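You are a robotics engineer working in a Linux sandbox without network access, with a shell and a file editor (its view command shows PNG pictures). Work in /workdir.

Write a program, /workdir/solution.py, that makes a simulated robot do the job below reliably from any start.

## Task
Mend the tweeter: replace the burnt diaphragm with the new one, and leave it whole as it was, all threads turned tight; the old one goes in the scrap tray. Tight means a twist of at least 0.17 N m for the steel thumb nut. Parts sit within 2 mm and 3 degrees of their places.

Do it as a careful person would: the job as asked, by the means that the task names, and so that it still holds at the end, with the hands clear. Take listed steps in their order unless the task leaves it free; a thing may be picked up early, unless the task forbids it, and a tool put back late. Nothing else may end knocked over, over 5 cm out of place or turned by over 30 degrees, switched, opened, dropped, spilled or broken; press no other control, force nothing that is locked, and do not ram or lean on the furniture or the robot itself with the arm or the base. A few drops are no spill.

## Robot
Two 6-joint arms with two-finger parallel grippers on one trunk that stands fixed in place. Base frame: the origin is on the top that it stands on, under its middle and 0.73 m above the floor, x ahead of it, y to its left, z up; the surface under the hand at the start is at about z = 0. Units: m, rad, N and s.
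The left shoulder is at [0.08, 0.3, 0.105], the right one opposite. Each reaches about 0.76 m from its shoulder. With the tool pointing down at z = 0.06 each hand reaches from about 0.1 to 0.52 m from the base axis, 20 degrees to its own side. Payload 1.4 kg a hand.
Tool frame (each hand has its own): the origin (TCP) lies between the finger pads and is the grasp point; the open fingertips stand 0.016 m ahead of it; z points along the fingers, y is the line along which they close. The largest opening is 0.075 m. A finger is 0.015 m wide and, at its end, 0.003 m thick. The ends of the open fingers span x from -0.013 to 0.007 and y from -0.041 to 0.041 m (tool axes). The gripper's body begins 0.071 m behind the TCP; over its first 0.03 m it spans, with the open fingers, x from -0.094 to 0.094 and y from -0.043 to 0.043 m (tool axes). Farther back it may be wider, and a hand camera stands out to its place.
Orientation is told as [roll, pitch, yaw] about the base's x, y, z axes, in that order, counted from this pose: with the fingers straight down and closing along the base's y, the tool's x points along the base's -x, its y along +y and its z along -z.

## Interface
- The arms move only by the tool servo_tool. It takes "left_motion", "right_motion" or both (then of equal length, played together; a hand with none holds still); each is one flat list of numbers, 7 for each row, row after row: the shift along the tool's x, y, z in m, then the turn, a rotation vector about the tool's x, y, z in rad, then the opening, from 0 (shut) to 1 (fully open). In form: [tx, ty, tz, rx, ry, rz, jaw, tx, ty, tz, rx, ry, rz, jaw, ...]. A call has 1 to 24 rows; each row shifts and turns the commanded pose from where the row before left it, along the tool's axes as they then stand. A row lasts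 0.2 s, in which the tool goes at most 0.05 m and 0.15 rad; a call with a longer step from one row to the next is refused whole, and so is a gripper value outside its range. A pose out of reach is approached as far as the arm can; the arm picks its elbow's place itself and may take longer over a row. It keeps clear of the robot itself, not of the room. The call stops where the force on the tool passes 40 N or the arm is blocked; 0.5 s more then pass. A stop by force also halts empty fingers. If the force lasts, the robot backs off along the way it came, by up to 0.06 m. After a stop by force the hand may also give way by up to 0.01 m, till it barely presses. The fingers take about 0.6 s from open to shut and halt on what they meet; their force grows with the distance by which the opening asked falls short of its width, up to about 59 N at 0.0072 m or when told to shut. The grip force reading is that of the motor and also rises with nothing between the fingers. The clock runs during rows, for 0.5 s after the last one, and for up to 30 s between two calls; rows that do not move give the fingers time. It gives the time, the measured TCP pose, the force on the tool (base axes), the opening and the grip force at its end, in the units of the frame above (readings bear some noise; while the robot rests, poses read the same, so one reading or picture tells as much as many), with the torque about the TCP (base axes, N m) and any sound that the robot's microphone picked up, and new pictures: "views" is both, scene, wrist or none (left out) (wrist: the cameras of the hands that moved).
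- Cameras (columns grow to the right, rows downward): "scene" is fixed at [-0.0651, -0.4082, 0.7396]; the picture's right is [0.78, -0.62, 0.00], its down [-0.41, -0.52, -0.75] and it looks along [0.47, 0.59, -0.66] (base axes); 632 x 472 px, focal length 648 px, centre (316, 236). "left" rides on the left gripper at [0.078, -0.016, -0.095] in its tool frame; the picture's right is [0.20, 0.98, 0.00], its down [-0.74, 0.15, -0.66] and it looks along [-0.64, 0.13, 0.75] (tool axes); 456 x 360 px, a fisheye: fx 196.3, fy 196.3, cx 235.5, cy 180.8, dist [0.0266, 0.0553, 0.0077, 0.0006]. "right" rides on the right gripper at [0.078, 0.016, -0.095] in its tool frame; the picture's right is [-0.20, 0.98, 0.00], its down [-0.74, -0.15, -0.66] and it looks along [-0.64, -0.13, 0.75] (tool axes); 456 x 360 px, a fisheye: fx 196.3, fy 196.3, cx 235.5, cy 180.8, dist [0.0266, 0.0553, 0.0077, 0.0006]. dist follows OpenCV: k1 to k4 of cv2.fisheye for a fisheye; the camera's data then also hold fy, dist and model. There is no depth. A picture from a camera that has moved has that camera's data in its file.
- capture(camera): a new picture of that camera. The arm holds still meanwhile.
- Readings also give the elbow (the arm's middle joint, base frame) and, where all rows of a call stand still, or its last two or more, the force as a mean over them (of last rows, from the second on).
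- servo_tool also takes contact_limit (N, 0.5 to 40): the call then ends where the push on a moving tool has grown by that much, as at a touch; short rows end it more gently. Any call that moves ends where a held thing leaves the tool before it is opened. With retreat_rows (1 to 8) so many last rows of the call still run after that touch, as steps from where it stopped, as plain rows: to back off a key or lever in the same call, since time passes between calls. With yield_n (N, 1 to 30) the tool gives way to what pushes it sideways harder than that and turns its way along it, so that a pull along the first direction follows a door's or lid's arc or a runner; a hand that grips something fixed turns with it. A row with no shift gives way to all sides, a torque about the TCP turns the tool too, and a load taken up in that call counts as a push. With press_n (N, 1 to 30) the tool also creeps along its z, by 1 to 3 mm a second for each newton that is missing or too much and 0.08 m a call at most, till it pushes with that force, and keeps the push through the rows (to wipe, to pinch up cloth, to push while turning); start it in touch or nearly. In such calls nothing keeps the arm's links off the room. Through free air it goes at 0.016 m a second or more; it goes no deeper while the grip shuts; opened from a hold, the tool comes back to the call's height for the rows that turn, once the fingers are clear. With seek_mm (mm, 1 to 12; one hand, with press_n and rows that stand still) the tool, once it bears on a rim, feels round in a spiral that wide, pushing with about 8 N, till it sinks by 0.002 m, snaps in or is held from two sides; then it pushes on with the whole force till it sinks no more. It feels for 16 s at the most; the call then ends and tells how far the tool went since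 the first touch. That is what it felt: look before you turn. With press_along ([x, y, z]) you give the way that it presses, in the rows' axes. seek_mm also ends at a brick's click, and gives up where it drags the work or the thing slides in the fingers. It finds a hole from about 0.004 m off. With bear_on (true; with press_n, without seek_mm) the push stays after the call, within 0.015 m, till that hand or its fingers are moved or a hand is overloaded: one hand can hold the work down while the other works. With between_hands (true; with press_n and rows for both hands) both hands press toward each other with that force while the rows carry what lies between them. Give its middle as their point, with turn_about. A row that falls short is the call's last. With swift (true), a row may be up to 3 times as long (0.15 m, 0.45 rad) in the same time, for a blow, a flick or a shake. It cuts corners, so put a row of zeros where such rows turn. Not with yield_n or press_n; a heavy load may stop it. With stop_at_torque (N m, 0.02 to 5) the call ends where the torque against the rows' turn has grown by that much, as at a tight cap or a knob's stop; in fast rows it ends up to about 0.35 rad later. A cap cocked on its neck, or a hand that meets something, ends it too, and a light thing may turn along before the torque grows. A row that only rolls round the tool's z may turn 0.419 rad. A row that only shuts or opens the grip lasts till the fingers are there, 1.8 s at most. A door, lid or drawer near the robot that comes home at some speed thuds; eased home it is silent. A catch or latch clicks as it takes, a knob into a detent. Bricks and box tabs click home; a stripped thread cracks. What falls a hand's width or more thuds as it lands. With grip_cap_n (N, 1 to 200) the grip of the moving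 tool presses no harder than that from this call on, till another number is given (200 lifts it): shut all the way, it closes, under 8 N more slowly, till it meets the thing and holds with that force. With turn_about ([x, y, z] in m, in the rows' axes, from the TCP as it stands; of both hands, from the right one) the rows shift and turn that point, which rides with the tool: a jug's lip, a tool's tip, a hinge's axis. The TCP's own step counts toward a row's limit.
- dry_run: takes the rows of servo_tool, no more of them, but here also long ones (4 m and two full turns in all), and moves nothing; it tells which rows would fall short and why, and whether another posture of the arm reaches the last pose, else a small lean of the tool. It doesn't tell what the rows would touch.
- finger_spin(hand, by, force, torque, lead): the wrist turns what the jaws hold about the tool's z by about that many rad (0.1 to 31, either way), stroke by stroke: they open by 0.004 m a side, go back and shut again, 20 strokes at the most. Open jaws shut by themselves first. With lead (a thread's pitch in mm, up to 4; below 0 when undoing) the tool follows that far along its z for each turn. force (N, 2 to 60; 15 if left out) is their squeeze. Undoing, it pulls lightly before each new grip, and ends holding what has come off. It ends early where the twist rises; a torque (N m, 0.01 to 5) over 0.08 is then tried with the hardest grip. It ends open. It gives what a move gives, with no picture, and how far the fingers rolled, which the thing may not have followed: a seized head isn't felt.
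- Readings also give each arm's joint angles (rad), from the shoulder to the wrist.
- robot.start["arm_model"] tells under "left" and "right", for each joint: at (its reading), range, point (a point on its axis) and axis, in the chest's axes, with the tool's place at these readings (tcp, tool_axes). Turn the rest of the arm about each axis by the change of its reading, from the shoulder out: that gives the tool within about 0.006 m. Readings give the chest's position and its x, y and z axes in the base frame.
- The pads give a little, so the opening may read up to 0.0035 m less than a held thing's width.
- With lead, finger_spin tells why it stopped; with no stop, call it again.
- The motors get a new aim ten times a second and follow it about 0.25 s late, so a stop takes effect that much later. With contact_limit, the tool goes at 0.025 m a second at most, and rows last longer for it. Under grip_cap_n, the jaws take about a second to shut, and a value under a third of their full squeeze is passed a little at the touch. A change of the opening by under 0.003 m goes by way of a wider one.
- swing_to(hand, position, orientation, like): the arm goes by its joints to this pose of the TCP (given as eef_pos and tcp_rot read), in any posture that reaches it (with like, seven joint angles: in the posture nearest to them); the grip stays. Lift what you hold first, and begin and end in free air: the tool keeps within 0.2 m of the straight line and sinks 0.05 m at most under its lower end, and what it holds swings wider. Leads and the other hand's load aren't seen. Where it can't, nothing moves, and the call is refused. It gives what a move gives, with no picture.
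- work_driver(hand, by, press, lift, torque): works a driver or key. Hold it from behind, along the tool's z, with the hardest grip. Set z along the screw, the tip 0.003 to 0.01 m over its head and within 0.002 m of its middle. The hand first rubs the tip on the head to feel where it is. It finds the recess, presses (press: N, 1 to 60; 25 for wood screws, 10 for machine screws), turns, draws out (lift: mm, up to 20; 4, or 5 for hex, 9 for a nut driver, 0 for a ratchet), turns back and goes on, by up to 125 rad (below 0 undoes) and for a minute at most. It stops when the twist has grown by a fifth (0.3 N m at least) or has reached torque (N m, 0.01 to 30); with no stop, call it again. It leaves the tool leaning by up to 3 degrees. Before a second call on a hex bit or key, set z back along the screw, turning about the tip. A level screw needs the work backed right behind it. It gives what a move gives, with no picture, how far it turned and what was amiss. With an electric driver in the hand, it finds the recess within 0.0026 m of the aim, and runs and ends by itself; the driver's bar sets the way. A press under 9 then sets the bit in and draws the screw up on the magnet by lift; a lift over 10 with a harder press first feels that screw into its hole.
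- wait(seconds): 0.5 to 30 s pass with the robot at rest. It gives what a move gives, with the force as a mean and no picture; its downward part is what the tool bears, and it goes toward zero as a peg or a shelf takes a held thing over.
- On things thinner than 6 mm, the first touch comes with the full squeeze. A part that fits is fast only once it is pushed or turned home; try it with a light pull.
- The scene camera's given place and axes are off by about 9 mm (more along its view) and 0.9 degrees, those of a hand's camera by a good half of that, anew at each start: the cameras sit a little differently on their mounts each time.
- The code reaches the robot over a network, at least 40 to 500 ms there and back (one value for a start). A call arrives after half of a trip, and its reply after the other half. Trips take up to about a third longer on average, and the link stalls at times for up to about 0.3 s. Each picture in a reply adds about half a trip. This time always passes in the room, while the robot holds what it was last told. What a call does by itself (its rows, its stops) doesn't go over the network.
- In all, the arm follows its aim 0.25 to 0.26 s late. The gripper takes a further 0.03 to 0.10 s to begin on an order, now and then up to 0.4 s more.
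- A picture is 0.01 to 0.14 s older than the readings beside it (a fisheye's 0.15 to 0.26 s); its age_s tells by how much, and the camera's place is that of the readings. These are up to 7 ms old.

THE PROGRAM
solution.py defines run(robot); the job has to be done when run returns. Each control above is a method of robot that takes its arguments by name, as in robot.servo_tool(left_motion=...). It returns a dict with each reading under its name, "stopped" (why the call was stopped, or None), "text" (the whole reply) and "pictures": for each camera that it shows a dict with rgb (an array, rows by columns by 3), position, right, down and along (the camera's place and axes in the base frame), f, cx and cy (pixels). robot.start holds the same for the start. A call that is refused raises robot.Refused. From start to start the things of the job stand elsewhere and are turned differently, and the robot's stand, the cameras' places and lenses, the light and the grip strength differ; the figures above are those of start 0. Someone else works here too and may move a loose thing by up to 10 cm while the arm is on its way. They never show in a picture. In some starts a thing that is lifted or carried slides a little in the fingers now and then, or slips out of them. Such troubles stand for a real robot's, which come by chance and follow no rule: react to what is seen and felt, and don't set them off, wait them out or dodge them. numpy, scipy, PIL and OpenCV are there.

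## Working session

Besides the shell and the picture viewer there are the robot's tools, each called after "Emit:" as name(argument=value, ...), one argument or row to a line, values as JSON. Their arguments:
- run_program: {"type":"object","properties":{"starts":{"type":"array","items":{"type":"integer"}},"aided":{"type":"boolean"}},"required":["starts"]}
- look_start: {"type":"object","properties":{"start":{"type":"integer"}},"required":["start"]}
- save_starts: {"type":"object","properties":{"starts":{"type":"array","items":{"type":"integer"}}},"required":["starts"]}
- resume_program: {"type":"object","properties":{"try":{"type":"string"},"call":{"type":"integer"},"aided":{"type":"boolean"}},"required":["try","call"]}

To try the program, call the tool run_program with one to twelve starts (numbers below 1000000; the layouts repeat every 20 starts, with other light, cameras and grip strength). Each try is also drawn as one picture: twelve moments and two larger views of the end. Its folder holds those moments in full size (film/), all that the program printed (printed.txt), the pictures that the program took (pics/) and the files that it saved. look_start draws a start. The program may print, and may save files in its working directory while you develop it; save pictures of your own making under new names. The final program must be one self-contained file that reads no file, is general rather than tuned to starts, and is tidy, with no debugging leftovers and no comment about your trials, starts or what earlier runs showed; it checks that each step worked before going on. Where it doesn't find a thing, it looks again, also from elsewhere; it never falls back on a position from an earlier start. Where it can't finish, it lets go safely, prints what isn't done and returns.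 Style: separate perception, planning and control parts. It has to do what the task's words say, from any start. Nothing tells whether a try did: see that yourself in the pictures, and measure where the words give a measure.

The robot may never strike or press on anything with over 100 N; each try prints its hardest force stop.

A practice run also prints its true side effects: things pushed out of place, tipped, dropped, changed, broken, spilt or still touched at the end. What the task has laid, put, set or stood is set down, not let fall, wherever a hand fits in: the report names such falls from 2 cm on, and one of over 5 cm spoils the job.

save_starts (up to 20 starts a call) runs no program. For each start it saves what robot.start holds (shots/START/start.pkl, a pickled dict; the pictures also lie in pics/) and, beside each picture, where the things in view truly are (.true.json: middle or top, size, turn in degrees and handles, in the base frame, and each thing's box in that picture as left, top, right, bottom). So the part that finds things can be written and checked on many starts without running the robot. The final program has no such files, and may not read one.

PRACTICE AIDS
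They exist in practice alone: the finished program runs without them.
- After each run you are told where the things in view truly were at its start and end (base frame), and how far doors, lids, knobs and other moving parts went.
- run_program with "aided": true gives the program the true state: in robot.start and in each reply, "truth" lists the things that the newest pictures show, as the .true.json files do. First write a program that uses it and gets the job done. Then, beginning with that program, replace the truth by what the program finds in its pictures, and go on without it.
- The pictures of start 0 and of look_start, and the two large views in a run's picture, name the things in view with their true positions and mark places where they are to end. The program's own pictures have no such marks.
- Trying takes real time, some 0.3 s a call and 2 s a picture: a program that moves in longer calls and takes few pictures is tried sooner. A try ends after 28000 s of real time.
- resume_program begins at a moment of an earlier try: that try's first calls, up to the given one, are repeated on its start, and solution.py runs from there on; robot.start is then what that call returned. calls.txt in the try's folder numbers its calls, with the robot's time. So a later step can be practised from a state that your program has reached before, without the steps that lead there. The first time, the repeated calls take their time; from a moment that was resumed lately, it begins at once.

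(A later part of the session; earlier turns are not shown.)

```bash
cd /workdir; cat src/c_perception.py
```

```text
# ---------------------------------------------------------------------------------------------
# Perception
# ---------------------------------------------------------------------------------------------

class View:
    """A picture of the hand's camera, with the camera's place in the tool and in the world."""

    def __init__(self, picture, opening, mount):
        self.rgb = picture["rgb"].astype(np.float32)
        self.focal, self.lens = picture["f"], picture["dist"]
        self.centre = np.array([picture["cx"], picture["cy"]])
        self.read = camera_pose(picture)
        self.pose, self.mount = self.read, mount
        self.opening, self.hand = opening, fingers(opening) + [PALM]
        red, green, blue = np.moveaxis(self.rgb, 2, 0)
        self.grey = (red + green + blue) / 3
        tint = (blue - red) / (blue + red + 10)
        self.board = tint / (np.median(tint[tint > 0.1]) if (tint > 0.1).any() else 0.2)
        # For each colour: an image for placing edges, and one that is near 1 on that colour.
        self.cues = {"dark": (red - blue, 1 - self.board),
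                     "red": (red - green, (red - green) / (red + green + 10) / 0.55),
                     "yellow": (green - blue, (green - blue) / (green + blue + 10) / 0.55)}

    @property
    def eye(self):
        return self.pose[:3, 3]

    @property
    def tool(self):
        return self.pose @ inverse(self.mount)

    def bend(self, angle):
        return angle * np.polyval(np.r_[self.lens[::-1], 1], angle * angle)

    def pixels(self, points):
        """Pixels of points that are told in the camera's frame."""
        radius = np.hypot(points[..., 0], points[..., 1]) + 1e-12
        scale = self.focal * self.bend(np.arctan2(radius, points[..., 2])) / radius
        return points[..., :2] * scale[..., None] + self.centre

    def project(self, points):
        return self.pixels(carry(inverse(self.pose), points))

    def rays(self, pixels):
        offset = (pixels - self.centre) / self.focal
        radius = norm(offset, -1)[..., None] + 1e-12
        table = np.linspace(0, 1.5, 3000)
        angle = np.interp(radius, self.bend(table), table)
        return np.concatenate([offset * np.sin(angle) / radius, np.cos(angle)], -1)

    def sample(self, image, pixels):
        return ndimage.map_coordinates(image, [pixels[..., 1], pixels[..., 0]], order=1,
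                                       mode="nearest")

    def clear(self, pixels):
        """Which pixels lie in the picture and do not show the hand."""
        size = np.array(self.grey.shape[::-1])
        inside = (pixels > 3).all(-1) & (pixels < size - 4).all(-1)
        inside &= norm(pixels - self.centre, -1) < size[0] / 2
        rays = self.rays(pixels) @ self.mount[:3, :3].T
        return inside & ~np.any([part.crossed(self.mount[:3, 3], rays) for part in self.hand], 0)

    def plan(self, plane, half, cell):
        """A grid on a plane, as points in the world and as pixels."""
        x, y = (np.arange(-round(size / cell), round(size / cell) + 1) * cell for size in half)
        x, y = np.meshgrid(x, y, indexing="ij")
        points = carry(plane, np.stack([x, y, np.zeros_like(x)], -1))
        return points, self.project(points)

    def edges(self, rim, cue, window):
        """Seeks the edge of a colour across a rim: which rows show it, where, and the normals."""
        pixels = self.project(rim[:, :3])
        along = self.project(rim[:, :3] + 1e-4 * rim[:, 6:]) - pixels
        outward = self.project(rim[:, :3] + 1e-4 * rim[:, 3:6]) - pixels
        normals = np.c_[along[:, 1], -along[:, 0]] / (norm(along, 1)[:, None] + 1e-12)
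        normals *= np.sign((normals * outward).sum(1))[:, None]
        steps = np.arange(-window - 3, window + 3.01, 0.5)
        lines = pixels[:, None] + normals[:, None] * steps[:, None]
        fall = -2 * ndimage.gaussian_filter1d(self.sample(cue[0], lines), 1.6, axis=1, order=1)
        share = self.sample(cue[1], lines)
        score = np.where((np.roll(share, 5, 1) > 0.6) & (np.roll(share, -5, 1) < 0.5), fall, 0)
        rows, best = np.arange(len(rim)), score[:, 6:-6].argmax(1) + 6
        before, peak, after = (fall[rows, best + step] for step in (-1, 0, 1))
        fine = np.clip(0.5 * (before - after) / (before - 2 * peak + after - 1e-9), -1, 1)
        found = pixels + normals * (steps[best] + 0.5 * fine - 0.13)[:, None]
        shown = (score[rows, best] > 3) & (peak >= before) & (peak >= after)
        shown &= self.clear(pixels) & self.clear(found)
        return shown, found[shown], normals[shown]

    def outline(self, thing, others, length=np.inf):
        """The rim points of a thing that form its outline here and that no other thing hides."""
        rim = placed(thing.pose, thing.kind.outline)
        beside = rim[:, :3] + 0.0004 * rim[:, 3:6]
        free = self.clear(self.project(beside))
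        if thing.kind is not CAP:
            free &= ~thing.crossed(self.eye, beside)
        for other in others:
            free &= ~other.crossed(self.eye, beside, length)
        return thing.kind.outline[free]


def camera_pose(picture):
    return frame(picture["position"], np.c_[picture["right"], picture["down"], picture["along"]])


def robust_step(residuals, state, prior, information, noise, window):
    """One robust Gauss-Newton step. Gives the new state and its information."""
    first = residuals(state)
    slopes = np.array([residuals(state + 1e-6 * unit) - first for unit in np.eye(len(state))]).T
    slopes, start = slopes * 1e6, state
    for tolerance in np.array([3, 3, 1, 1, 1, 1]) * max(window / 5, 0.4):
        error = first + slopes @ (state - start)
        weights = 1 / noise ** 2 / (1 + (error / (tolerance * np.where(noise < 0.5, 2.5, 1))) ** 2)
        total = information + slopes.T @ (slopes * weights[:, None])
        state = state - np.linalg.solve(
            total, information @ (state - prior) + slopes.T @ (weights * error))
    return state, total


def find_fingertips(view):
    """The fingertips that stand out against the board: points in the tool, and their pixels."""
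    points, pixels = [], []
    to_camera = inverse(view.mount)
    lengths, widths = np.arange(-32, 22, 0.25), np.arange(-26, 26, 0.25)
    for side in (1, -1):
        tip = (FINGERTIP + (0, view.opening / 2, 0)) * (1, side, 1)
        expected = view.pixels(carry(to_camera, tip))
        ahead = expected - view.pixels(carry(to_camera, tip + (0, side * 0.001, -0.015)))
        ahead /= norm(ahead)
        across = np.array([-ahead[1], ahead[0]])
        patch = expected + lengths[:, None, None] * ahead + widths[:, None] * across
        labels = ndimage.label(view.sample(view.board, patch) < 0.5)[0]
        if not labels[0].any():
            continue
        finger = labels == np.bincount(labels[0][labels[0] > 0]).argmax()
        end, width = np.flatnonzero(finger.any(1))[-1], finger.sum(1) * 0.25
        if not (50 <= end <= len(lengths) - 12 and 2.5 < width[end - 16] < 10
                and 6 < width[end - 48] < 17):
            continue
        warmth = view.sample(view.cues["dark"][0], patch)
        middle = int(np.flatnonzero(finger[end - 8]).mean())
        beyond = warmth[end + 8:end + 12, max(middle - 8, 0):middle + 8]
        level = (np.median(beyond) + np.median(warmth[end - 48][finger[end - 48]])) / 2
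        labels = ndimage.label(warmth > level)[0]
        finger = labels == labels[end - 16, int(np.flatnonzero(finger[end - 16]).mean())]
        end = np.flatnonzero(finger.any(1))[-1]
        if 12 < end <= len(lengths) - 4:
            middle = np.nonzero(finger[end - 12:end - 5])[1].mean()
            points.append(tip)
            pixels.append(expected + lengths[end] * ahead + (widths[0] + 0.25 * middle) * across)
    return np.reshape(points, (-1, 3)), np.reshape(pixels, (-1, 2))


class Calibration:
    """Tells where the tool truly is. A Kalman filter learns the arm's errors from the pictures.

    The world is tied to the board as it is first seen. The state holds the joints' offsets, their
    sag, the base's shift and tilt, the camera's mounting, the tweeter's place, and the joints'
    play, which is new in every picture.
    """

    OFFSETS, SAG, SHIFT, TILT = slice(0, 6), slice(6, 9), slice(9, 12), slice(12, 14)
    MOUNT, TWEETER, PLAY = slice(14, 20), slice(20, 22), slice(22, 28)
    SPREAD = np.r_[0.06, 0.02, 0.02, 0.06, 0.04, 0.04, 0.01, 0.02, 0.02, 0.03, 0.03, 0.015,
                   0.01, 0.02, [0.006] * 3, [0.01] * 3, 0.02, 0.02, [0.0015] * 3, [0.002] * 3]

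    def __init__(self, start):
        self.linkage = Linkage(start, "left")
        self.told_mount = inverse(self.linkage.tool) @ camera_pose(start["pictures"]["left"])
        self.state = np.zeros(len(self.SPREAD))
        self.state[self.SAG] = 0.015, 0.04, 0.01
        self.covariance = np.diag(self.SPREAD ** 2)

    def levers(self, joints):
        tool, points, axes = self.linkage.chain(joints)
        moments = np.cross(UP, (points[5] + tool[:3, 3]) / 2 - points[1:4])
        return (moments * axes[1:4]).sum(1) - (0.4, 0.27, 0.04)

    def twist(self, state, levers):
        return state[self.OFFSETS] + state[self.PLAY] + np.r_[0, state[self.SAG] * levers, 0, 0]

    def base(self, state):
        return frame(state[self.SHIFT], turn(np.r_[state[self.TILT], 0]))

    def mount(self, state=None):
        return nudged(self.told_mount, (self.state if state is None else state)[self.MOUNT])

    def tool(self, joints, state=None, levers=None):
        """The true pose of the tool at these joint readings."""
        state = self.state if state is None else state
        levers = self.levers(joints) if levers is None else levers
        return self.base(state) @ self.linkage.chain(joints + self.twist(state, levers))[0]

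    def joints(self, target, near):
        """Readings that bring the tool to a pose, kept within limits, and the room left to those."""
        true, miss = self.linkage.solve(inverse(self.base(self.state)) @ target, near)
        twist = self.twist(self.state, np.zeros(3))
        for _ in range(2):
            twist = self.twist(self.state, self.levers(true - twist))
        low = self.linkage.limits[:, 0] + np.maximum(-twist, 0) + 0.03
        high = self.linkage.limits[:, 1] - np.maximum(twist, 0) - 0.03
        room = np.minimum(true - twist - low, high - true + twist).min() if miss < 1e-4 else -1.0
        return np.clip(true - twist, low, high), room

    def forget(self, part):
        self.covariance[part], self.covariance[:, part] = 0, 0
        self.covariance[part, part] = np.diag(self.SPREAD[part] ** 2)

    def absorb(self, view, near, board, tweeter, others, windows, tips=False, cue=None):
        """Learns from a picture and gives it its true pose. Tells the share of edges that agree.

        `tweeter` lists the magnet and what is fixed on it, `others` the things that hide edges.
        """
        joints = self.linkage.solve(view.read @ inverse(self.told_mount), near)[0]
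        levers = self.levers(joints)
        self.forget(self.PLAY)
        self.state[self.PLAY] = 0
        self.covariance[self.TWEETER, self.TWEETER] += np.eye(2) * 0.00005 ** 2
        prior, state, information = self.state, self.state, np.linalg.inv(self.covariance)
        tip_points, tip_pixels = find_fingertips(view) if tips else (np.zeros((0, 3)), 0)
        edge = placed(board, BOARD_RIM) * np.r_[1, 1, 1, -1, -1, -1, 1, 1, 1]

        def camera(x):
            return self.tool(joints, x, levers) @ self.mount(x)

        def residuals(x):
            points = rim[:, :3] + np.outer(rides, np.r_[(x - prior)[self.TWEETER], 0])
            across = ((view.pixels(carry(inverse(camera(x)), points)) - found) * normals).sum(1)
            at_tips = view.pixels(carry(inverse(self.mount(x)), tip_points)) - tip_pixels
            return np.r_[across, at_tips.ravel()]

        for window in windows:
            view.pose, view.mount = camera(state), self.mount(state)
            free = view.clear(view.project(edge[:, :3]))
            for thing in tweeter + others:
                free &= ~thing.crossed(view.eye, edge[:, :3])
            rim = np.vstack([edge[free]] + [
                placed(thing.pose, view.outline(thing, [t for t in tweeter + others if t != thing]))
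                for thing in tweeter])
            sought = rides = np.arange(len(rim)) >= free.sum()
            moved = rim.copy()
            moved[rides, :2] += (state - prior)[self.TWEETER]
            shown, found, normals = view.edges(moved, cue or view.cues["dark"], window)
            rim, rides = rim[shown], rides[shown]
            noise = np.r_[np.full(len(rim), 0.6), np.full(2 * len(tip_points), 0.4)]
            state, total = robust_step(residuals, state, prior, information, noise, window)
        self.state, self.covariance = state, np.linalg.inv(total)
        view.pose, view.mount = camera(state), self.mount(state)
        error = np.abs(residuals(state))
        agree = error[:len(rim)] < 1
        view.board_support = (agree & ~rides).sum(), (~sought).sum()
        view.tweeter_support = (agree & rides).sum(), sought.sum()
        view.tips_seen = (error[len(rim):].reshape(-1, 2).max(1, initial=0) < 1.5).sum()
        return (state - prior)[self.TWEETER]


def board_cue(view):
    """A cue whose only edge is the outer one of the largest blue patch."""
    blue = ndimage.binary_opening(ndimage.gaussian_filter(view.board, 1) > 0.5, iterations=2)
    labels = ndimage.label(blue)[0]
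    if not labels.any():
        return None
    patch = ndimage.binary_fill_holes(labels == np.bincount(labels[labels > 0]).argmax())
    return -50.0 * patch, 1.0 - patch


def find_board(view, cue):
    """A rough pose of the board, from its patch as it lies on the table."""
    points, pixels = view.plan(upright(*view.eye[:2], BOARD_TOP), (0.75, 0.75), 0.008)
    patch = points[(view.sample(cue[1], pixels) < 0.5) & view.clear(pixels)]
    if len(patch) < 1000:
        return None
    centre, size, angle = cv2.minAreaRect(patch[:, :2].astype(np.float32))
    yaw = np.radians(angle) + (np.pi / 2 if size[0] > size[1] else 0)
    return upright(*centre, BOARD_TOP, wrap(yaw, np.pi))


def disc(radius, cell, inner=-1.0):
    steps = np.arange(-int(radius / cell), int(radius / cell) + 1) * cell
    distance = np.hypot(steps[:, None], steps)
    return ((distance <= radius) & (distance > inner)).astype(np.float32)


def colour_patches(view, kind, board, others, height=None):
    """Places on or beside the board where a patch of the thing's colour and size lies."""
    cell, height = 0.003, kind.height / 2 if height is None else height
    points, pixels = view.plan(shifted(board, UP * height), BOARD_HALF + 0.06, cell)
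    seen = view.clear(pixels)
    for other in others:
        seen &= ~other.crossed(view.eye, points)
    if kind.colour == "dark":
        below = view.eye + (points - view.eye) * (1 + height / (view.eye[2] - points[0, 0, 2]))
        seen &= (np.abs(carry(inverse(board), below)[..., :2]) < BOARD_HALF - 0.004).all(-1)
    colour = view.sample(view.cues[kind.colour][1], pixels) > 0.65
    for name in ("red", "yellow") if kind.colour == "dark" else ():
        colour &= view.sample(view.cues[name][1], pixels) < 0.6

    def share(mask, kernel):
        return cv2.filter2D(mask.astype(np.float32), -1, kernel / kernel.sum())

    inner, outer = disc(kind.radius, cell), disc(kind.radius * 1.9, cell, kind.radius * 1.4)
    bare = view.sample(view.board, pixels) > 0.5
    score = share(colour & seen, inner) - share(bare & seen, inner) - share(colour & seen, outer)
    peaks = (score == ndimage.maximum_filter(score, int(kind.radius / cell) * 2)) & (score > 0.3)
    return points[peaks][np.argsort(-score[peaks])][:6] - UP * height


def ring_samples(image, radius, cell, count):
    """For each cell of a grid, the values on a circle round it, with the circle's last."""
    shifts = [radius / cell * heading(angle) for angle in np.arange(count) * 2 * np.pi / count]
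    return np.stack([cv2.warpAffine(image, np.float32([[1, 0, -x], [0, 1, -y]]), image.shape[::-1],
                                    borderMode=cv2.BORDER_REPLICATE) for x, y, _ in shifts], -1)


def ring_contrast(image, radius, cell, count):
    return (ring_samples(image, radius + 0.0009, cell, count)
            - ring_samples(image, radius - 0.0009, cell, count))


def nut_response(shade, cell):
    """High in the middle of an even disc of the nut's size that has a dark bore."""
    core = cv2.GaussianBlur(shade, (0, 0), 0.0009 / cell)
    around = np.sort(ring_samples(core, 0.0052, cell, 12), -1)
    bore = np.clip(around[..., 1] - core, 0, 0.35)
    bore += 0.3 * np.clip(ring_contrast(shade, 0.0025, cell, 12), -0.1, 0.5).mean(-1)
    rim = np.minimum(np.abs(ring_contrast(shade, 0.0123, cell, 24)), 0.3).mean(-1)
    inner = np.minimum(np.abs(ring_contrast(shade, 0.008, cell, 24)), 0.3).mean(-1)
    return bore + 1.5 * (rim - inner)


def hole_response(shade, cell):
    """High in the middle of a stud hole in an even surface, whatever shows through the hole."""
    edge = np.minimum(np.abs(ring_contrast(shade, 0.0028, cell, 16)), 0.35).mean(-1)
    outside = np.minimum(np.abs(ring_contrast(shade, 0.0055, cell, 16)), 0.35).mean(-1)
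    return 2 * (edge - outside)


def find_mark(view, plane, reach, response):
    """The best answer to a filter on a plane, within reach of its origin: pixel and score."""
    cell = 0.0004 if reach < 0.02 else 0.0007
    points, pixels = view.plan(plane, (reach + 0.014,) * 2, cell)
    score = response(np.log(view.sample(view.grey, pixels) + 8).astype(np.float32), cell)
    score = cv2.GaussianBlur(score, (0, 0), 0.8)
    allowed = (norm(points - plane[:3, 3], -1) < reach) & view.clear(pixels)
    row, column = np.unravel_index(np.where(allowed, score, -9).argmax(), score.shape)
    if not allowed[row, column]:
        return None, 0.0
    near = np.s_[row - 2:row + 3, column - 2:column + 3]
    weights = np.maximum(score[near] - 0.9 * score[row, column], 0)[..., None] + 1e-12
    return (pixels[near] * weights).sum((0, 1)) / weights.sum(), score[row, column]


def find_marks(view, thing, reach):
    """A nut's bore or the cover's holes: points of the thing, their pixels and scores."""
    points, response, least = {NUT: ([UP * NUT.height], nut_response, 0.3),
                               COVER: (STUD_PLACES + UP * COVER_TOP, hole_response, 0.2)
                               }.get(thing.kind, ([], None, 0))
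    marks = []
    for point in points:
        plane = thing.pose @ frame(point)
        if thing.kind is COVER and (not view.clear(view.project(plane[:3, 3] + [[0, 0, 0]]))[0]
                                    or thing.crossed(view.eye, plane[None, :3, 3] + UP * 0.002, 1)[0]):
            continue
        pixel, score = find_mark(view, plane, reach, response)
        if score > least:
            marks.append((point, pixel, score))
    return marks


def fit(view, thing, spread, others, windows, marks=(), axes=np.eye(3), pivot=0.0):
    """The thing's pose that fits its outline and marks best, and the share of edges that agree.

    `spread` tells how far it may have shifted along and turned about `axes`; it turns about the
    point that lies `pivot` above its foot.
    """
    state, information = np.zeros(6), np.diag(1 / np.square(spread))
    mark_points = np.reshape([mark[0] for mark in marks], (-1, 3))
    mark_pixels = np.reshape([mark[1] for mark in marks], (-1, 2))
    middle = thing.pose @ frame(UP * pivot)

    def pose(x):
        return nudged(middle, np.r_[axes @ x[:3], axes @ x[3:]]) @ frame(-UP * pivot)

    def residuals(x):
        across = ((view.project(carry(pose(x), rim[:, :3])) - found) * normals).sum(1)
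        return np.r_[across, (view.project(carry(pose(x), mark_points)) - mark_pixels).ravel()]

    for window in windows:
        outline = view.outline(Thing(thing.kind, pose(state)), others)
        outline = outline[:0] if thing.kind is NUT else outline
        shown, found, normals = view.edges(placed(pose(state), outline),
                                           view.cues[thing.kind.colour], window)
        rim = outline[shown]
        noise = np.r_[np.full(len(rim), 0.6), np.full(2 * len(marks), 0.3)]
        state = robust_step(residuals, state, np.zeros(6), information, noise, window)[0]
    agree = (np.abs(residuals(state)[:len(rim)]) < 1).sum()
    return pose(state), agree, len(outline), residuals(state)[len(rim):]
```

```bash
cd /workdir; cat dev/ctl1.py dev/ctl2.py dev/exp008.py; cat dev/rec.py
```

```text
from core1 import *
from rec import Rec
class Arm:
    def __init__(s,robot):
        s.r=robot;s.cal=c=Cal(robot.start);s.take(robot.start);s.cmd=s.read.copy();s.jaw=1.0
        T=robot.truth;b=T['repair board'][0]['centre'];m=T['horn tweeter magnet'][0]['centre'];c.x[20:25]=[b[0],b[1],0,m[0],m[1]]
        for i in (20,21,22): c.cov[i,i]=1e-10
        s.C=np.r_[m[:2],0]
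        c.others=[(upright(*(s.C+0.043*heading(a))),0.013,0.076,0.101) for a in (0,2.094,-2.094)]
    def take(s,r):
        s.last=r;s.read=frame(r['left_eef_pos'],Rotation.from_euler('xyz',r['left_tcp_rot']).as_matrix()@TOOL_DOWN)
        s.q=s.cal.link.solve(s.read,np.array(r['left_joint angles'])[s.cal.link.used])[0];s.opening=r['left_opening'];s.F=np.array(r['left_ft_force'])
        return r
    def pose(s): return s.cal.true(s.q)
    def aim(s): return s.cal.true(s.cal.link.solve(s.cmd,s.q)[0])
    def sync(s): s.cmd=s.read.copy()
    def tell(s,tag,T=None):
        P=s.pose();z=P[:3,2]
        s.r.say('   ',tag,'at',(P[:3,3]*1000).round(1),'tilt',np.degrees(z[:2]).round(1),'yaw %.2f'%np.arctan2(P[0,1]*-1,P[1,1]),'lag',(gap(s.cmd,s.read)*np.r_[[1000]*3,[57]*3]).round(1),'q5 %.2f q7 %.2f'%(s.q[3],s.q[5]))
    def move(s,*Ts,jaw=None,step=0.025,rstep=0.12,hold=1,tag='',**kw):
        if jaw is not None: s.jaw=jaw
        A=s.aim();rows=[];q=s.q;cmd=s.cmd;mg=9
        for T in Ts:
            g=gap(T,A);n=int(max(1,np.ceil(norm(g[:3])/step),np.ceil(norm(g[3:])/rstep)))
            for i in range(1,n+1):
                q,m=s.cal.joints(nudged(A,g*i/n),q);mg=min(mg,m);W=s.cal.link.chain(q)[0];D=inverse(cmd)@W;cmd=W
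                rows.append(list(D[:3,3])+list(turn_vector(D[:3,:3]))+[s.jaw])
            A=T
        rows+=[[0]*6+[s.jaw]]*hold
        if mg<0.01: s.r.say('    MARGIN',round(mg,3))
        while rows:
            r=s.take(s.r.servo_tool(left_motion=[float(x) for row in rows[:24] for x in row],**kw));rows=rows[24:]
        s.cmd=cmd
        if r['stopped']: s.sync()
        s.tell(tag);return r
    def play(s,steps,tag='',**kw):
        rows=[];q=s.q;cmd=s.cmd;mg=9
        for T,jaw in steps:
            if T is None: rows.append([0]*6+[jaw]);continue
            q,m=s.cal.joints(T,q);mg=min(mg,m);W=s.cal.link.chain(q)[0];D=inverse(cmd)@W;cmd=W
            rows.append(list(D[:3,3])+list(turn_vector(D[:3,:3]))+[jaw])
        s.jaw=jaw
        if mg<0.01: s.r.say('    MARGIN',round(mg,3))
        while rows:
            r=s.take(s.r.servo_tool(left_motion=[float(x) for row in rows[:24] for x in row],**kw));rows=rows[24:]
            if r['stopped']: break
        s.cmd=cmd
        if r['stopped']: s.sync()
        s.tell(tag);return r
    def grip(s,jaw,n=3,**kw):
        s.jaw=jaw;r=s.take(s.r.servo_tool(left_motion=[0,0,0,0,0,0,jaw]*n,**kw));s.tell('grip');return r
    def look(s,tips=False,absorb=True):
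        v=View(s.r.capture(camera='left')['pictures']['left'])
        if absorb:
            s.cal.absorb(v,s.opening,tips)
            s.r.say('    look #%d'%s.r.n,len(v.m),len(v.tips),'%.2f'%np.median(abs(v.res)),'jump',(v.jump*np.r_[[1000]*3,[57]*3]).round(1),'at',(v.tool[:3,3]*1000).round(1))
        return v
    def truth(s,*names):
        for n in s.r.truth:
            if any(k in n for k in names): s.r.say('      TRUTH',n,[(t['centre'],t['size'],t['yaw'],t['tilt'],t['foot_top_z']) for t in s.r.truth[n]])
    def survey(s):
        C=s.C
        for d,yaw,tips in (((-0.02,0.12,0.14),0,0),((-0.02,0.1,0.135),0.9,0),((-0.04,0.2,0.13),0.3,1),((-0.02,0.04,0.135),0.7,0),((-0.02,0.04,0.135),-0.7,0),((-0.02,0.06,0.135),-2.1,0),((-0.06,0.14,0.09),-1.2,1)):
            s.move(hand_pose(C+d,yaw),hold=2);s.look(tips)
        s.r.say(s.cal.x.round(4))
from ctl1 import *
LEAN=0.22;OPEN=0.036/0.075;SHUT=0.0215/0.075
def hand_points(o):
    P=[]
    for s in (1,-1):
        F=(FINGER+[0,o/2,0])*[1,s,1]
        for i in range(len(F)):
            for j in range(i): P+=list(np.linspace(F[i],F[j],6))
    P+=[(x,y,-0.066) for x in np.linspace(-0.094,0.01,7) for y in np.linspace(-0.06,0.06,7)]
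    P+=[(0.078+x,-0.016+y,-0.08) for x in (-0.02,0,0.02) for y in (-0.02,0.02)]
    return np.array(P)
def clearance(T,o,obst):
    P=carry(T,hand_points(o));return min(np.maximum(norm(P[:,:2]-c[:2],1)-r,P[:,2]-top).min() for c,r,top in obst)
def H(p,yaw,lean=LEAN,off=0.002): return hand_pose(p,yaw,lean)@frame((off,0,0))
class Job:
    def __init__(s,robot):
        s.r=robot;s.a=Arm(robot);s.C=s.a.C
        d=robot.truth.get('new diaphragm')
        s.obst=[(s.C,0.057,0.103)]
    def thing(s,name,near=None):
        T=s.r.truth[name];t=T[0] if near is None else min(T,key=lambda t:norm(np.array(t['centre'][:2])-near[:2]))
        s.r.say('      NUT' if 'nut' in name else '      '+name,t['centre'],t['yaw'],t['tilt'],t['foot_top_z']);return t
    def span(s,N,z):
        a=s.a;b=a.cal.link.bearing(N);out=[]
        for sg in (-1,1):
            q=a.cal.joints(H(N+UP*z,b),a.cal.link.home)[0];r=0
            while True:
                q,m=a.cal.joints(H(N+UP*z,b+sg*(r+0.05)),q)
                if m<0.07: break
                r+=0.05
            out.append(b+sg*r)
        return out
    def arc(s,N,z0,z1,y0,y1,jaw,rs=0.42):
        n=int(max(1,np.ceil(abs(y1-y0)/rs)));return [(H(N+UP*(z0+(z1-z0)*i/n),y0+(y1-y0)*i/n),jaw) for i in range(1,n+1)]
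    def onto(s,N,z=0.097):
        a=s.a;b=a.cal.link.bearing(N);A=a.aim();A[2,3]=max(A[2,3],0.128)
        a.move(A,H(N+UP*0.128,b),jaw=OPEN);a.look();a.move(H(N+UP*(z+0.002),b),step=0.012);a.look();return b
    def unscrew(s,N):
        a=s.a;y=b=s.onto(N);z=0.097;lo,hi=s.span(N,0.112);total=0
        for k in range(24):
            dz=0.0008*(hi-lo)/6.283;total+=hi-lo
            st=([(H(N+UP*z,y),SHUT),(None,OPEN)] if k else [])+s.arc(N,z,z,y,lo,OPEN)+[(None,OPEN),(None,SHUT)]+s.arc(N,z,z+dz,lo,hi,SHUT)
            test=total>5.3*6.283
            if test: st[-1]=(shifted(st[-1][0],UP*0.009),SHUT);st[-2]=(shifted(st[-2][0],UP*0.004),SHUT)
            a.play(st,swift=True,tag='stroke');z+=dz;y=hi;s.thing('steel thumb nut',N)
            if test and a.pose()[2,3]>z+0.002:
                a.play([(H(N+UP*(z+0.013),y),SHUT),(None,SHUT)],tag='pull')
                if a.pose()[2,3]>z+0.008: break
        s.r.say('FREE after',total/6.283,z)
        a.move(H(N+UP*(z+0.024),y),H(N+UP*(z+0.024),b),rstep=0.14);a.look();s.thing('steel thumb nut',N)
    def spot(s,r,z,o,lean=LEAN):
        best=None
        for x in np.arange(0.205+r,0.5-r,0.01):
            for y in np.arange(0.0,0.42-r,0.01):
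                P=np.array([x,y,0]);g=min(norm(P[:2]-c[:2])-r-rr for c,rr,t in s.obst)
                if g<0.03: continue
                cost=norm(P-s.C)
                if best and cost>best[0]: continue
                b=s.a.cal.link.bearing(P)
                if clearance(H(P+UP*z,b,lean),o,s.obst)>0.02: best=(cost,P,b)
        return best[1:]
    def park_nut(s):
        a=s.a;P,b=s.spot(0.013,0.03,0.036);s.r.say('SPOT',P)
        a.move(H(P+UP*0.125,b),H(P+UP*0.046,b));a.look();s.thing('steel thumb nut',P)
        a.move(H(P+UP*0.029,b),step=0.005);s.thing('steel thumb nut',P)
        a.grip(OPEN,2);a.move(H(P+UP*0.07,b));a.look();s.thing('steel thumb nut',P)
        s.obst.append((P,0.013,0.036));a.cal.others.append((upright(*P),0.013,0.011,0.036));return P
    def settle(s,T,n=5,tol=0.0004,gain=1.0):
        a=s.a;out=[]
        for k in range(n+1):
            e=gap(T,a.pose());out.append((e*np.r_[[1000]*3,[57]*3]).round(1))
            if k==n or (norm(e[:2])<tol and abs(e[2])<0.001 and norm(e[3:])<0.008): break
            a.play([(nudged(a.aim(),e*gain),a.jaw),(None,a.jaw)])
        s.r.say('SETTLE',*out)
    def slide(s,T,step=0.005,**kw):
        a=s.a;a.move(nudged(a.aim(),gap(T,a.pose())),step=step,**kw)
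    def up(s,z,**kw):
        A=s.a.aim();A[2,3]=z;s.a.move(A,**kw)
    def where(s,name): return np.r_[s.r.truth[name][0]['centre'][:2],0]
    def pick(s,name,P,z,yaw,lean,width,squeeze=0.003,high=0.125):
        a=s.a;o=min(1,(width+0.012)/0.075)
        s.up(high);a.move(H(P+UP*high,yaw,lean,0),jaw=o);a.look()
        a.move(H(P+UP*(z+0.02),yaw,lean,0));a.look();s.settle(H(P+UP*(z+0.02),yaw,lean,0));s.slide(H(P+UP*z,yaw,lean,0));s.settle(H(P+UP*z,yaw,lean,0),2,0.001);a.look()
        a.grip((width-squeeze)/0.075,3);s.thing(name);held=inverse(a.pose())@upright(*P[:2],0,yaw)
        s.slide(H(P+UP*(z+0.015),yaw,lean,0));a.look();s.thing(name);s.up(high);a.look();s.thing(name)
    def put(s,name,P,z,yaw,lean,high=0.125,fine=True):
        a=s.a
        a.move(H(P+UP*high,yaw,lean,0));a.look()
        s.slide(H(P+UP*(z+0.018),yaw,lean,0),0.012);a.look()
        if fine: s.settle(H(P+UP*(z+0.018),yaw,lean,0));a.look()
        for dz in (0.012,0.007,0.003,0,-0.002) if fine else (-0.001,):
            s.slide(H(P+UP*(z+dz),yaw,lean,0));s.thing(name)
        a.look();a.grip(min(1,a.jaw+0.014/0.075),3);s.thing(name);s.slide(H(P+UP*(z+0.03),yaw,lean,0),0.01);a.look();s.thing(name)
import sys,os; sys.path.insert(0,'/workdir/dev')
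from ctl2 import *
def torque_test(j,N,ask,cap):
    a=j.a;r=j.r;b=j.onto(N);z=0.097;G=ask/0.075;y=b
    a.grip(G,3)
    def steps(y,d,n,tag):
        for k in range(n):
            y+=d;a.play([(H(N+UP*z,y),G),(None,G),(None,G)],tag=tag);j.thing('steel thumb nut',N)
        return y
    y=steps(y,0.03,8,'undo');a.play(j.arc(N,z,z,y,b+0.9,G,0.14));y=b+0.9;j.thing('steel thumb nut',N)
    a.play(j.arc(N,z,z,y,b+0.25,G,0.14));y=b+0.25;j.thing('steel thumb nut',N)
    y=steps(y,-0.04,18,'do');a.look()
    y=steps(y,0.04,14,'undo')
    a.play(j.arc(N,z,z,y,b+0.9,G,0.14));j.thing('steel thumb nut',N)
    for tq in cap:
        P=a.aim();y=np.arctan2(-P[0,1],P[1,1])
        a.play(j.arc(N,z,z,y,b-1.3,G,0.07),stop_at_torque=tq,tag='tq');j.thing('steel thumb nut',N)
        if not a.last['stopped']: break
    a.look()
def run(robot):
    robot=Rec(robot,('007_start0',124));j=Job(robot);a=j.a;a.survey()
    no=0;C=j.C
    if no in (2,3):
        return torque_test(j,C+0.043*heading({2:2.0944,3:0}[no]),{2:0.0215,3:0.017}[no],(0.1,0.2,0.3,0.45,0.7))
    j.obst.append((np.array(robot.truth['new diaphragm'][0]['centre']),0.028,0.029))
    for ang in (2.0944,-2.0944,0):
        j.unscrew(C+0.043*heading(ang));j.park_nut();a.cal.others.pop(0)
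    b=a.cal.link.bearing(C);A=a.aim();A[2,3]=0.125
    a.move(A,H(C+UP*0.125,b,0.25),jaw=0.045/0.075);a.look()
    for dy in (0.8,-0.8,0): a.move(H(C+UP*0.125,b+dy,0.25));a.look()
    a.move(H(C+UP*0.090,b,0.25),step=0.012);a.look()
    a.grip(0.02/0.075,3);j.thing('rear cover');a.look()
    for z in (0.095,0.105,0.12,0.14):
        a.move(H(C+UP*z,b,0.25),step=0.006);j.thing('rear cover');a.look()
    P,b=j.spot(0.055,0.05,0.045,0.25);robot.say('SPOT',P)
    a.move(H(P+UP*0.14,b,0.25));a.look();j.thing('rear cover')
    a.move(H(P+UP*0.065,b,0.25));a.look();j.thing('rear cover')
    a.move(H(P+UP*0.051,b,0.25),step=0.005);j.thing('rear cover')
    a.grip(0.045/0.075,2);a.move(H(P+UP*0.09,b,0.25));a.look();j.thing('rear cover')
    a.cal.outline=a.cal.outline[:180];a.cal.drums=[(0.056,0.017,0.038),(0.052,0.038,0.047),(0.03,0.047,0.07)];a.cal.others.append((upright(*P),0.055,0.011,0.04))
    b=a.cal.link.bearing(C)
    a.move(H(P+UP*0.125,b,0.25),jaw=1.0)
    for d,yaw in (((0,0,0.125),b),((0,0,0.11),b+1.2),((0,0,0.11),b-1.2),((0.03,0,0.11),0)):
        a.move(H(C+d,yaw,0.22));a.look()
    j.obst.append((P,0.055,0.055));K=P;kb=a.cal.link.bearing(K)
    robot.servo_tool(right_motion=[0.03,-0.012,-0.008,0,0,0,1]*4)
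    a.cal.drums=[(0.056,0.017,0.038),(0.052,0.038,0.047)]
    j.pick('yellow damper cap',C,0.078,0,0.1,0.055)
    Q,qb=j.spot(0.028,0.03,0.067,0.1);robot.say('SPOT',Q)
    j.put('yellow damper cap',Q,0.030,qb,0.1,fine=False)
    j.pick('burnt diaphragm',C,0.066,0,0.15,0.056)
    T=j.where('scrap tray') if 'centre' in robot.truth['scrap tray'][0] else None
    b=a.cal.link.bearing(T)
    a.move(H((C+T)/2+UP*0.11,b,0.35,0));a.look()
    j.put('burnt diaphragm',T,0.039,b,0.42,high=0.085,fine=False)
    a.move(H(T+UP*0.085,b,0.42,0),H((C+T)/2+UP*0.125,b,0.35,0))
    for yaw in (-1.2,0,0.6): a.move(H(C+UP*0.11,yaw,0.15));a.look()
    D=j.where('new diaphragm')
    j.pick('new diaphragm',D,0.030,1.4,0.1,0.056)
    j.put('new diaphragm',C,0.066,0,0.1)
    j.pick('yellow damper cap',j.where('yellow damper cap'),0.030,qb,0.1,0.055)
    j.put('yellow damper cap',C,0.078,0,0.1)
    j.pick('rear cover',j.where('rear cover'),0.055,kb,0.25,0.030,0.006,high=0.145)
    t=robot.truth['rear cover'][0];P=a.pose();yaw=np.arctan2(-P[0,1],P[1,1])+np.radians(-90-t['yaw'])
    a.move(H(C+UP*0.145,yaw,0.25,0));a.look();j.settle(H(C+UP*0.137,yaw,0.25,0));a.look();j.thing('rear cover')
    for z in (0.128,0.12,0.114,0.110,0.107,0.104,0.10,0.095,0.090):
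        j.slide(H(C+UP*z,yaw,0.25,0));j.thing('rear cover');a.look()
        if a.pose()[2,3]>z+0.005: break
"""Development only: logs every call, and replays an earlier try's replies for resume_program."""
import pickle, numpy as np, os, time
class Rec:
    def __init__(s,robot,resume=None):
        s.r=robot;s.Refused=robot.Refused if robot else Exception;s.old=[];s.n=0;s.f=open('calls.pkl','wb');s.t=open('log.txt','w',buffering=1);s.truth={}
        if resume:
            s.old=load(resume[0])[:resume[1]+1];s.start=s.old[0][2]
        else: s.start=robot.start
        pickle.dump(('start',{},s.start),s.f);s.note(s.start)
    def note(s,r):
        if r.get('truth'):
            T={}
            for t in r['truth']:
                if 'size' in t and 'centre' in t: T.setdefault(t['name'],[]).append(t)
            s.truth.update(T)
    def say(s,*a): print(*a,file=s.t)
    def __getattr__(s,name):
        def call(**kw):
            s.n+=1;t0=time.time()
            if s.n<len(s.old):
                nm,_,r=s.old[s.n]
                if nm!=name: raise RuntimeError(f'replay mismatch at {s.n}: {nm} vs {name}')
            else: r=getattr(s.r,name)(**kw)
            pickle.dump((name,kw,r),s.f);s.f.flush();s.note(r)
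            if name!='capture':
                ex=[l for l in r['text'].split('\n') if not l.startswith(('clock','left_','right_','chest','left joints allow','right joints allow'))]
                d='right' if kw.get('hand')=='right' or 'right_motion' in kw else 'left'
                k={a:b for a,b in kw.items() if not a.endswith('motion') and a!='hand'}
                if d+'_eef_pos' in r: s.say(f"#{s.n} {name[:5]} {k or ''} t{r['clock']} w{time.time()-t0:.0f} o{r[d+'_opening']} g{r[d+'_grip_force']} F{r[d+'_ft_force']} T{r[d+'_ft_torque']}",r['stopped'] or '',' | '.join(ex))
                else: s.say(f"#{s.n} {name} {r['text']}")
            return r
        return call
def load(run):
    out=[];f=open(f'/workdir/runs/{run}/calls.pkl','rb')
    while True:
        try: out.append(pickle.load(f))
        except EOFError: return out
```

```bash
cd /workdir; cat dev/t1.py dev/t2.py dev/sv.py dev/pic.py dev/build.py; cat solution.py
```

```text
import sys,time;sys.path.insert(0,'/workdir/dev')
from prog import *
from rec import load
np.set_printoptions(precision=1,suppress=True,linewidth=170)
def truth(r,name): return [t for t in r['truth'] if t['name']==name and 'centre' in t]
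for k in (4,7,8,9,10,11,12,14,15,16,17,18):
    L=load(f'009_start{k}');S=L[0][2];c=Calibration(S);t0=time.time();caps=[(n,r) for n,(nm,kw,r) in enumerate(L) if nm=='capture']
    v=View(caps[0][1]['pictures']['left'],0.075,c.mount());q=c.linkage.solve(v.read@inverse(c.told_mount),c.linkage.home)[0];v.pose=c.tool(q)@c.mount()
    cue=board_cue(v);B=find_board(v,cue);tb=np.array(truth(S,'repair board')[0]['centre']);W=B@inverse(upright(tb[0],tb[1],BOARD_TOP))
    c.absorb(v,q,B,[],[],(50,30,16,8),cue=cue);s1=v.board_support
    c.absorb(v,q,B,[],[],(4,2.5,2))
    out=[k,((B[:2,3]-tb[:2])*1000),'%.1f'%np.degrees(np.arctan2(B[1,0],B[0,0])),[int(x) for x in s1+v.board_support]]
    for kind,name,h in ((MAGNET,'horn tweeter magnet',0.04),(NEW,'new diaphragm',None),(TRAY,'scrap tray',None)):
        P=colour_patches(v,kind,B,[],h);T=truth(S,name) or truth(caps[0][1],name)
        out+=[len(P),((P[0]-carry(W,T[0]['centre']))[:2]*1000) if len(P) else None]
    print(*out,'%.1fs'%(time.time()-t0))
import sys,time,pickle,os;sys.path.insert(0,'/workdir/dev')
from prog import *
from rec import load
np.set_printoptions(precision=1,suppress=True,linewidth=170)
KINDS={'new diaphragm':NEW,'burnt diaphragm':BURNT,'rear cover':COVER,'steel thumb nut':NUT,'yellow damper cap':CAP,'scrap tray':TRAY}
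def replay(run):
    """views with calibrated poses (board from truth) and true things"""
    L=load(run);S=L[0][2];c=Calibration(S);T={};out=[];q=c.linkage.home
    def note(r):
        N={}
        for t in r.get('truth') or []:
            if 'centre' in t and 'size' in t: N.setdefault(t['name'],[]).append(t)
        T.update(N)
    note(S);tb=T['repair board'][0]['centre'];B=upright(tb[0],tb[1],BOARD_TOP);m=T['horn tweeter magnet'][0]['centre'];c.state[c.TWEETER]=m[:2];k=0
    for n,(nm,kw,r) in enumerate(L):
        note(r)
        if 'left_opening' in r: last=r;q=np.array(r['left_joint angles'])[c.linkage.used]
        if nm!='capture' or 'left' not in r['pictures']: continue
        v=View(r['pictures']['left'],last['left_opening'],c.mount());v.n=n;v.grip=last['left_grip_force']
        th=[Thing(kd,upright(*t['centre'][:2],t['centre'][2]-kd.height/2,np.radians(t['yaw']+(90 if kd is COVER else 0)))) for nm,kd in KINDS.items() for t in T.get(nm,[])]
        M=Thing(MAGNET,upright(*c.state[c.TWEETER],BOARD_TOP));tw=[M]
        if any(t.kind is COVER and norm(t.foot-M.foot-UP*PLATE_TOP)<0.002 for t in th): tw.append(Thing(COVER,shifted(M.pose,UP*PLATE_TOP)))
        oth=[t for t in th if not(len(tw)>1 and t.kind is COVER)]
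        if k==0:
            c.absorb(v,q,B,[],[],(50,30,16,8),cue=board_cue(v)) if run[:3]=='009' else None
        k+=1;c.absorb(v,q,B,tw,oth,(22,14,8,4,2.5,2) if k<5 else (8,4,2.5,2),tips=k in ((5,9) if run[:3]=='009' else (3,7)))
        v.things=th;v.M=Thing(MAGNET,upright(*c.state[c.TWEETER],BOARD_TOP));v.k=k;out.append(v)
    return out
def views(run):
    f=f'/tmp/views_{run}.pkl'
    if not os.path.exists(f):
        V=replay(run);pickle.dump([(v.n,v.k,v.pose,v.mount,v.opening,v.grip,v.M.pose,[(t.kind.name,t.pose) for t in v.things]) for v in V],open(f,'wb'))
    L=load(run);K={k.name:k for k in KINDS.values()};V=[]
    for n,k,pose,mount,o,g,M,th in pickle.load(open(f,'rb')):
        v=View(L[n][2]['pictures']['left'],o,mount);v.n,v.k,v.pose,v.grip,v.M=n,k,pose,g,Thing(MAGNET,M);v.things=[Thing(K[a],b) for a,b in th];V.append(v)
    return V
if __name__=='__main__':
    from collections import defaultdict
    R=defaultdict(list);rng=np.random.default_rng(0)
    for run in sys.argv[1:]:
        for v in views(run):
            if v.k<8: continue
            for t in v.things:
                d=norm(t.foot+UP*t.kind.height-v.tool[:3,3]);inside=any(o.kind is COVER and o is not t and norm((o.foot-t.foot)[:2])<0.02 for o in v.things)
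                if d>(0.2 if t.kind is TRAY else 0.1) or (inside and t.kind is not NUT) or t.kind is BURNT or not v.clear(v.project(t.foot[None]+UP*t.kind.height))[0]: continue
                held=v.grip>5 and norm((t.foot-v.tool[:3,3])[:2])<0.012
                g=Thing(t.kind,shifted(t.pose,np.r_[rng.normal(0,0.002,2),0]))
                oth=[o for o in v.things if o is not t and norm(o.foot[:2]-t.foot[:2])>0.01 and t.kind.colour=='dark']+([v.M] if t.kind is COVER else [])
                marks=find_marks(v,g,0.008)
                P,ag,no,mr=fit(v,g,[0.01,0.01,0.0003,0.003,0.003,0.2],oth,(10,5,2.5,2),marks)
                e=gap(P,t.pose);P2=fit(v,Thing(t.kind,P),[0.01,0.01,0.004,0.05,0.05,0.2],oth,(4,2.5,2),marks)[0];e2=gap(P2,t.pose)
                R[t.kind.name,held].append((run,v.n,*(e[:2]*1000),np.degrees(e[5]),*(e2[:3]*1000),*np.degrees(e2[3:5]),ag,no,len(marks),min([m[2] for m in marks],default=0),np.abs(mr).max(initial=0)))
    for key,rows in sorted(R.items()):
        A=np.array([r[2:] for r in rows],float);np.set_printoptions(precision=2)
        print(key,len(A),'\n  med',np.median(A,0),'\n  sd ',A.std(0))
        bad=[r for r in rows if np.hypot(*r[2:4])>1.5 or (key[0]=='rear cover' and abs(r[4])>1.2)]
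        for r in bad[:8]: print('     ',r[0][:3],r[0][9:],r[1],np.array(r[2:],float).round(1))
import sys,re
t=open(f'/workdir/runs/{sys.argv[1]}/log.txt').read();a,b=int(sys.argv[2]),int(sys.argv[3]);on=False;out=''
for l in t.split('\n'):
    m=re.match(r'#(\d+) .*?o(\S+) g(\S+) F\[(.*?)\] T\[.*?\](.*)',l)
    if m:
        on=a<=int(m[1])<=b
        if on: out+=f"\n#{m[1]} g{float(m[3]):.0f} Fz{m[4].split(', ')[2]} {m[5].strip()[:70]}"
        continue
    if not on: continue
    l=re.sub(r' +',' ',l)
    if 'look' in l: m=re.search(r'#(\d+) (\d+) \d (\S+) jump \[ ?(\S+ \S+ \S+)',l);out+=f" L{m[1]}({m[2]}:{m[4]})"
    elif ' at [' in l: out+=' '+re.search(r'at (\[.*?\])',l)[1]
    elif 'SETTLE' in l: out+='\nSETTLE '+' | '.join(' '.join(x.split()[:3]) for x in re.findall(r'\[(.*?)\]',l))
    else: out+=re.sub(r'0\.(\d\d\d)',lambda m:str(int(m[1])),l.replace(', ',','))[:90].replace('yellow damper ','').replace(' diaphragm','').replace('rear ','')
print(out)
import sys;sys.path.insert(0,'/workdir/dev')
import cv2,numpy as np
from rec import load
from mont import mont
def tiles(run,ns,box=(150,30,320,200),size=390,g=0.7,cols=4):
    L=load(run);o=[]
    for n in ns:
        im=list(L[n][2]['pictures'].values())[0]['rgb'][box[1]:box[3],box[0]:box[2],::-1].astype(float)
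        im=cv2.resize((255*(im/255)**g).astype(np.uint8),None,fx=size/im.shape[1],fy=size/im.shape[1],interpolation=cv2.INTER_CUBIC);cv2.putText(im,str(n),(5,15),0,0.5,(0,255,0),1);o.append(im)
    mont(o,'/workdir/v/m.png',cols,1.0)
if __name__=='__main__':
    a=sys.argv;kw={}
    if len(a)>3: kw['box']=[int(x) for x in a[3].split(',')]
    if len(a)>4: kw['cols']=int(a[4]);kw['size']=1560//int(a[4])
    tiles(a[1],[int(x) for x in a[2].split(',')],**kw)
import glob
def source(): return ''.join(open(f).read() for f in sorted(glob.glob('/workdir/src/*.py')))
if __name__=='__main__': open('/workdir/dev/prog.py','w').write(source())
import sys,os; sys.path.insert(0,'/workdir/dev')
from ctl2 import *
def run(robot):
    robot=Rec(robot);j=Job(robot);a=j.a;C=j.C;N='new diaphragm'
    robot.servo_tool(right_motion=[0.03,-0.012,-0.008,0,0,0,1]*4)
    a.move(hand_pose((0.33,0.27,0.16),-0.2,0.2),hand_pose((0.24,0.2,0.19),-0.4,0.3),hold=2,step=0.04);a.look(absorb=False)
    a.move(hand_pose((0.27,0.12,0.18),-0.5,0.25),hold=2);a.look(absorb=False)
    a.survey()
    for k in range(2):
        D=j.where(N);b=a.cal.link.bearing(D)+0.6*(D[1]<0.2);j.thing(N)
        j.up(0.125);a.move(H(D+UP*0.125,b,0.15,0),jaw=0.95,step=0.04);a.look();j.thing(N);D=j.where(N)
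        a.move(H(D+UP*0.06,b,0.15,0));a.look();j.thing(N);D=j.where(N)
        a.move(H(D+UP*0.045,b,0.15,0));j.slide(H(D+UP*0.031,b,0.15,0),0.01);a.look();j.thing(N)
        a.grip(0.052/0.075,3)
        def tell():
            t=j.thing(N);robot.say('INHAND',(carry(inverse(a.pose()),np.array(t['centre']))*1000).round(1),t['tilt'])
        tell();Q=np.array([0.30,0.30,0]) if k==0 else np.array([0.42,0.25,0])
        for P in (D+UP*0.05,D+UP*0.08,D+UP*0.125,(D+Q)/2+[0,-0.03,0.125],Q+UP*0.125,Q+UP*0.09,Q+UP*0.05):
            a.move(H(P,b,0.15,0));tell()
            if P[2]==0.05 or a.last['stopped']: a.look()
        j.slide(H(Q+UP*0.029,b,0.15,0),0.007);a.grip(0.95,3);j.up(0.08);a.look();j.thing(N)
```

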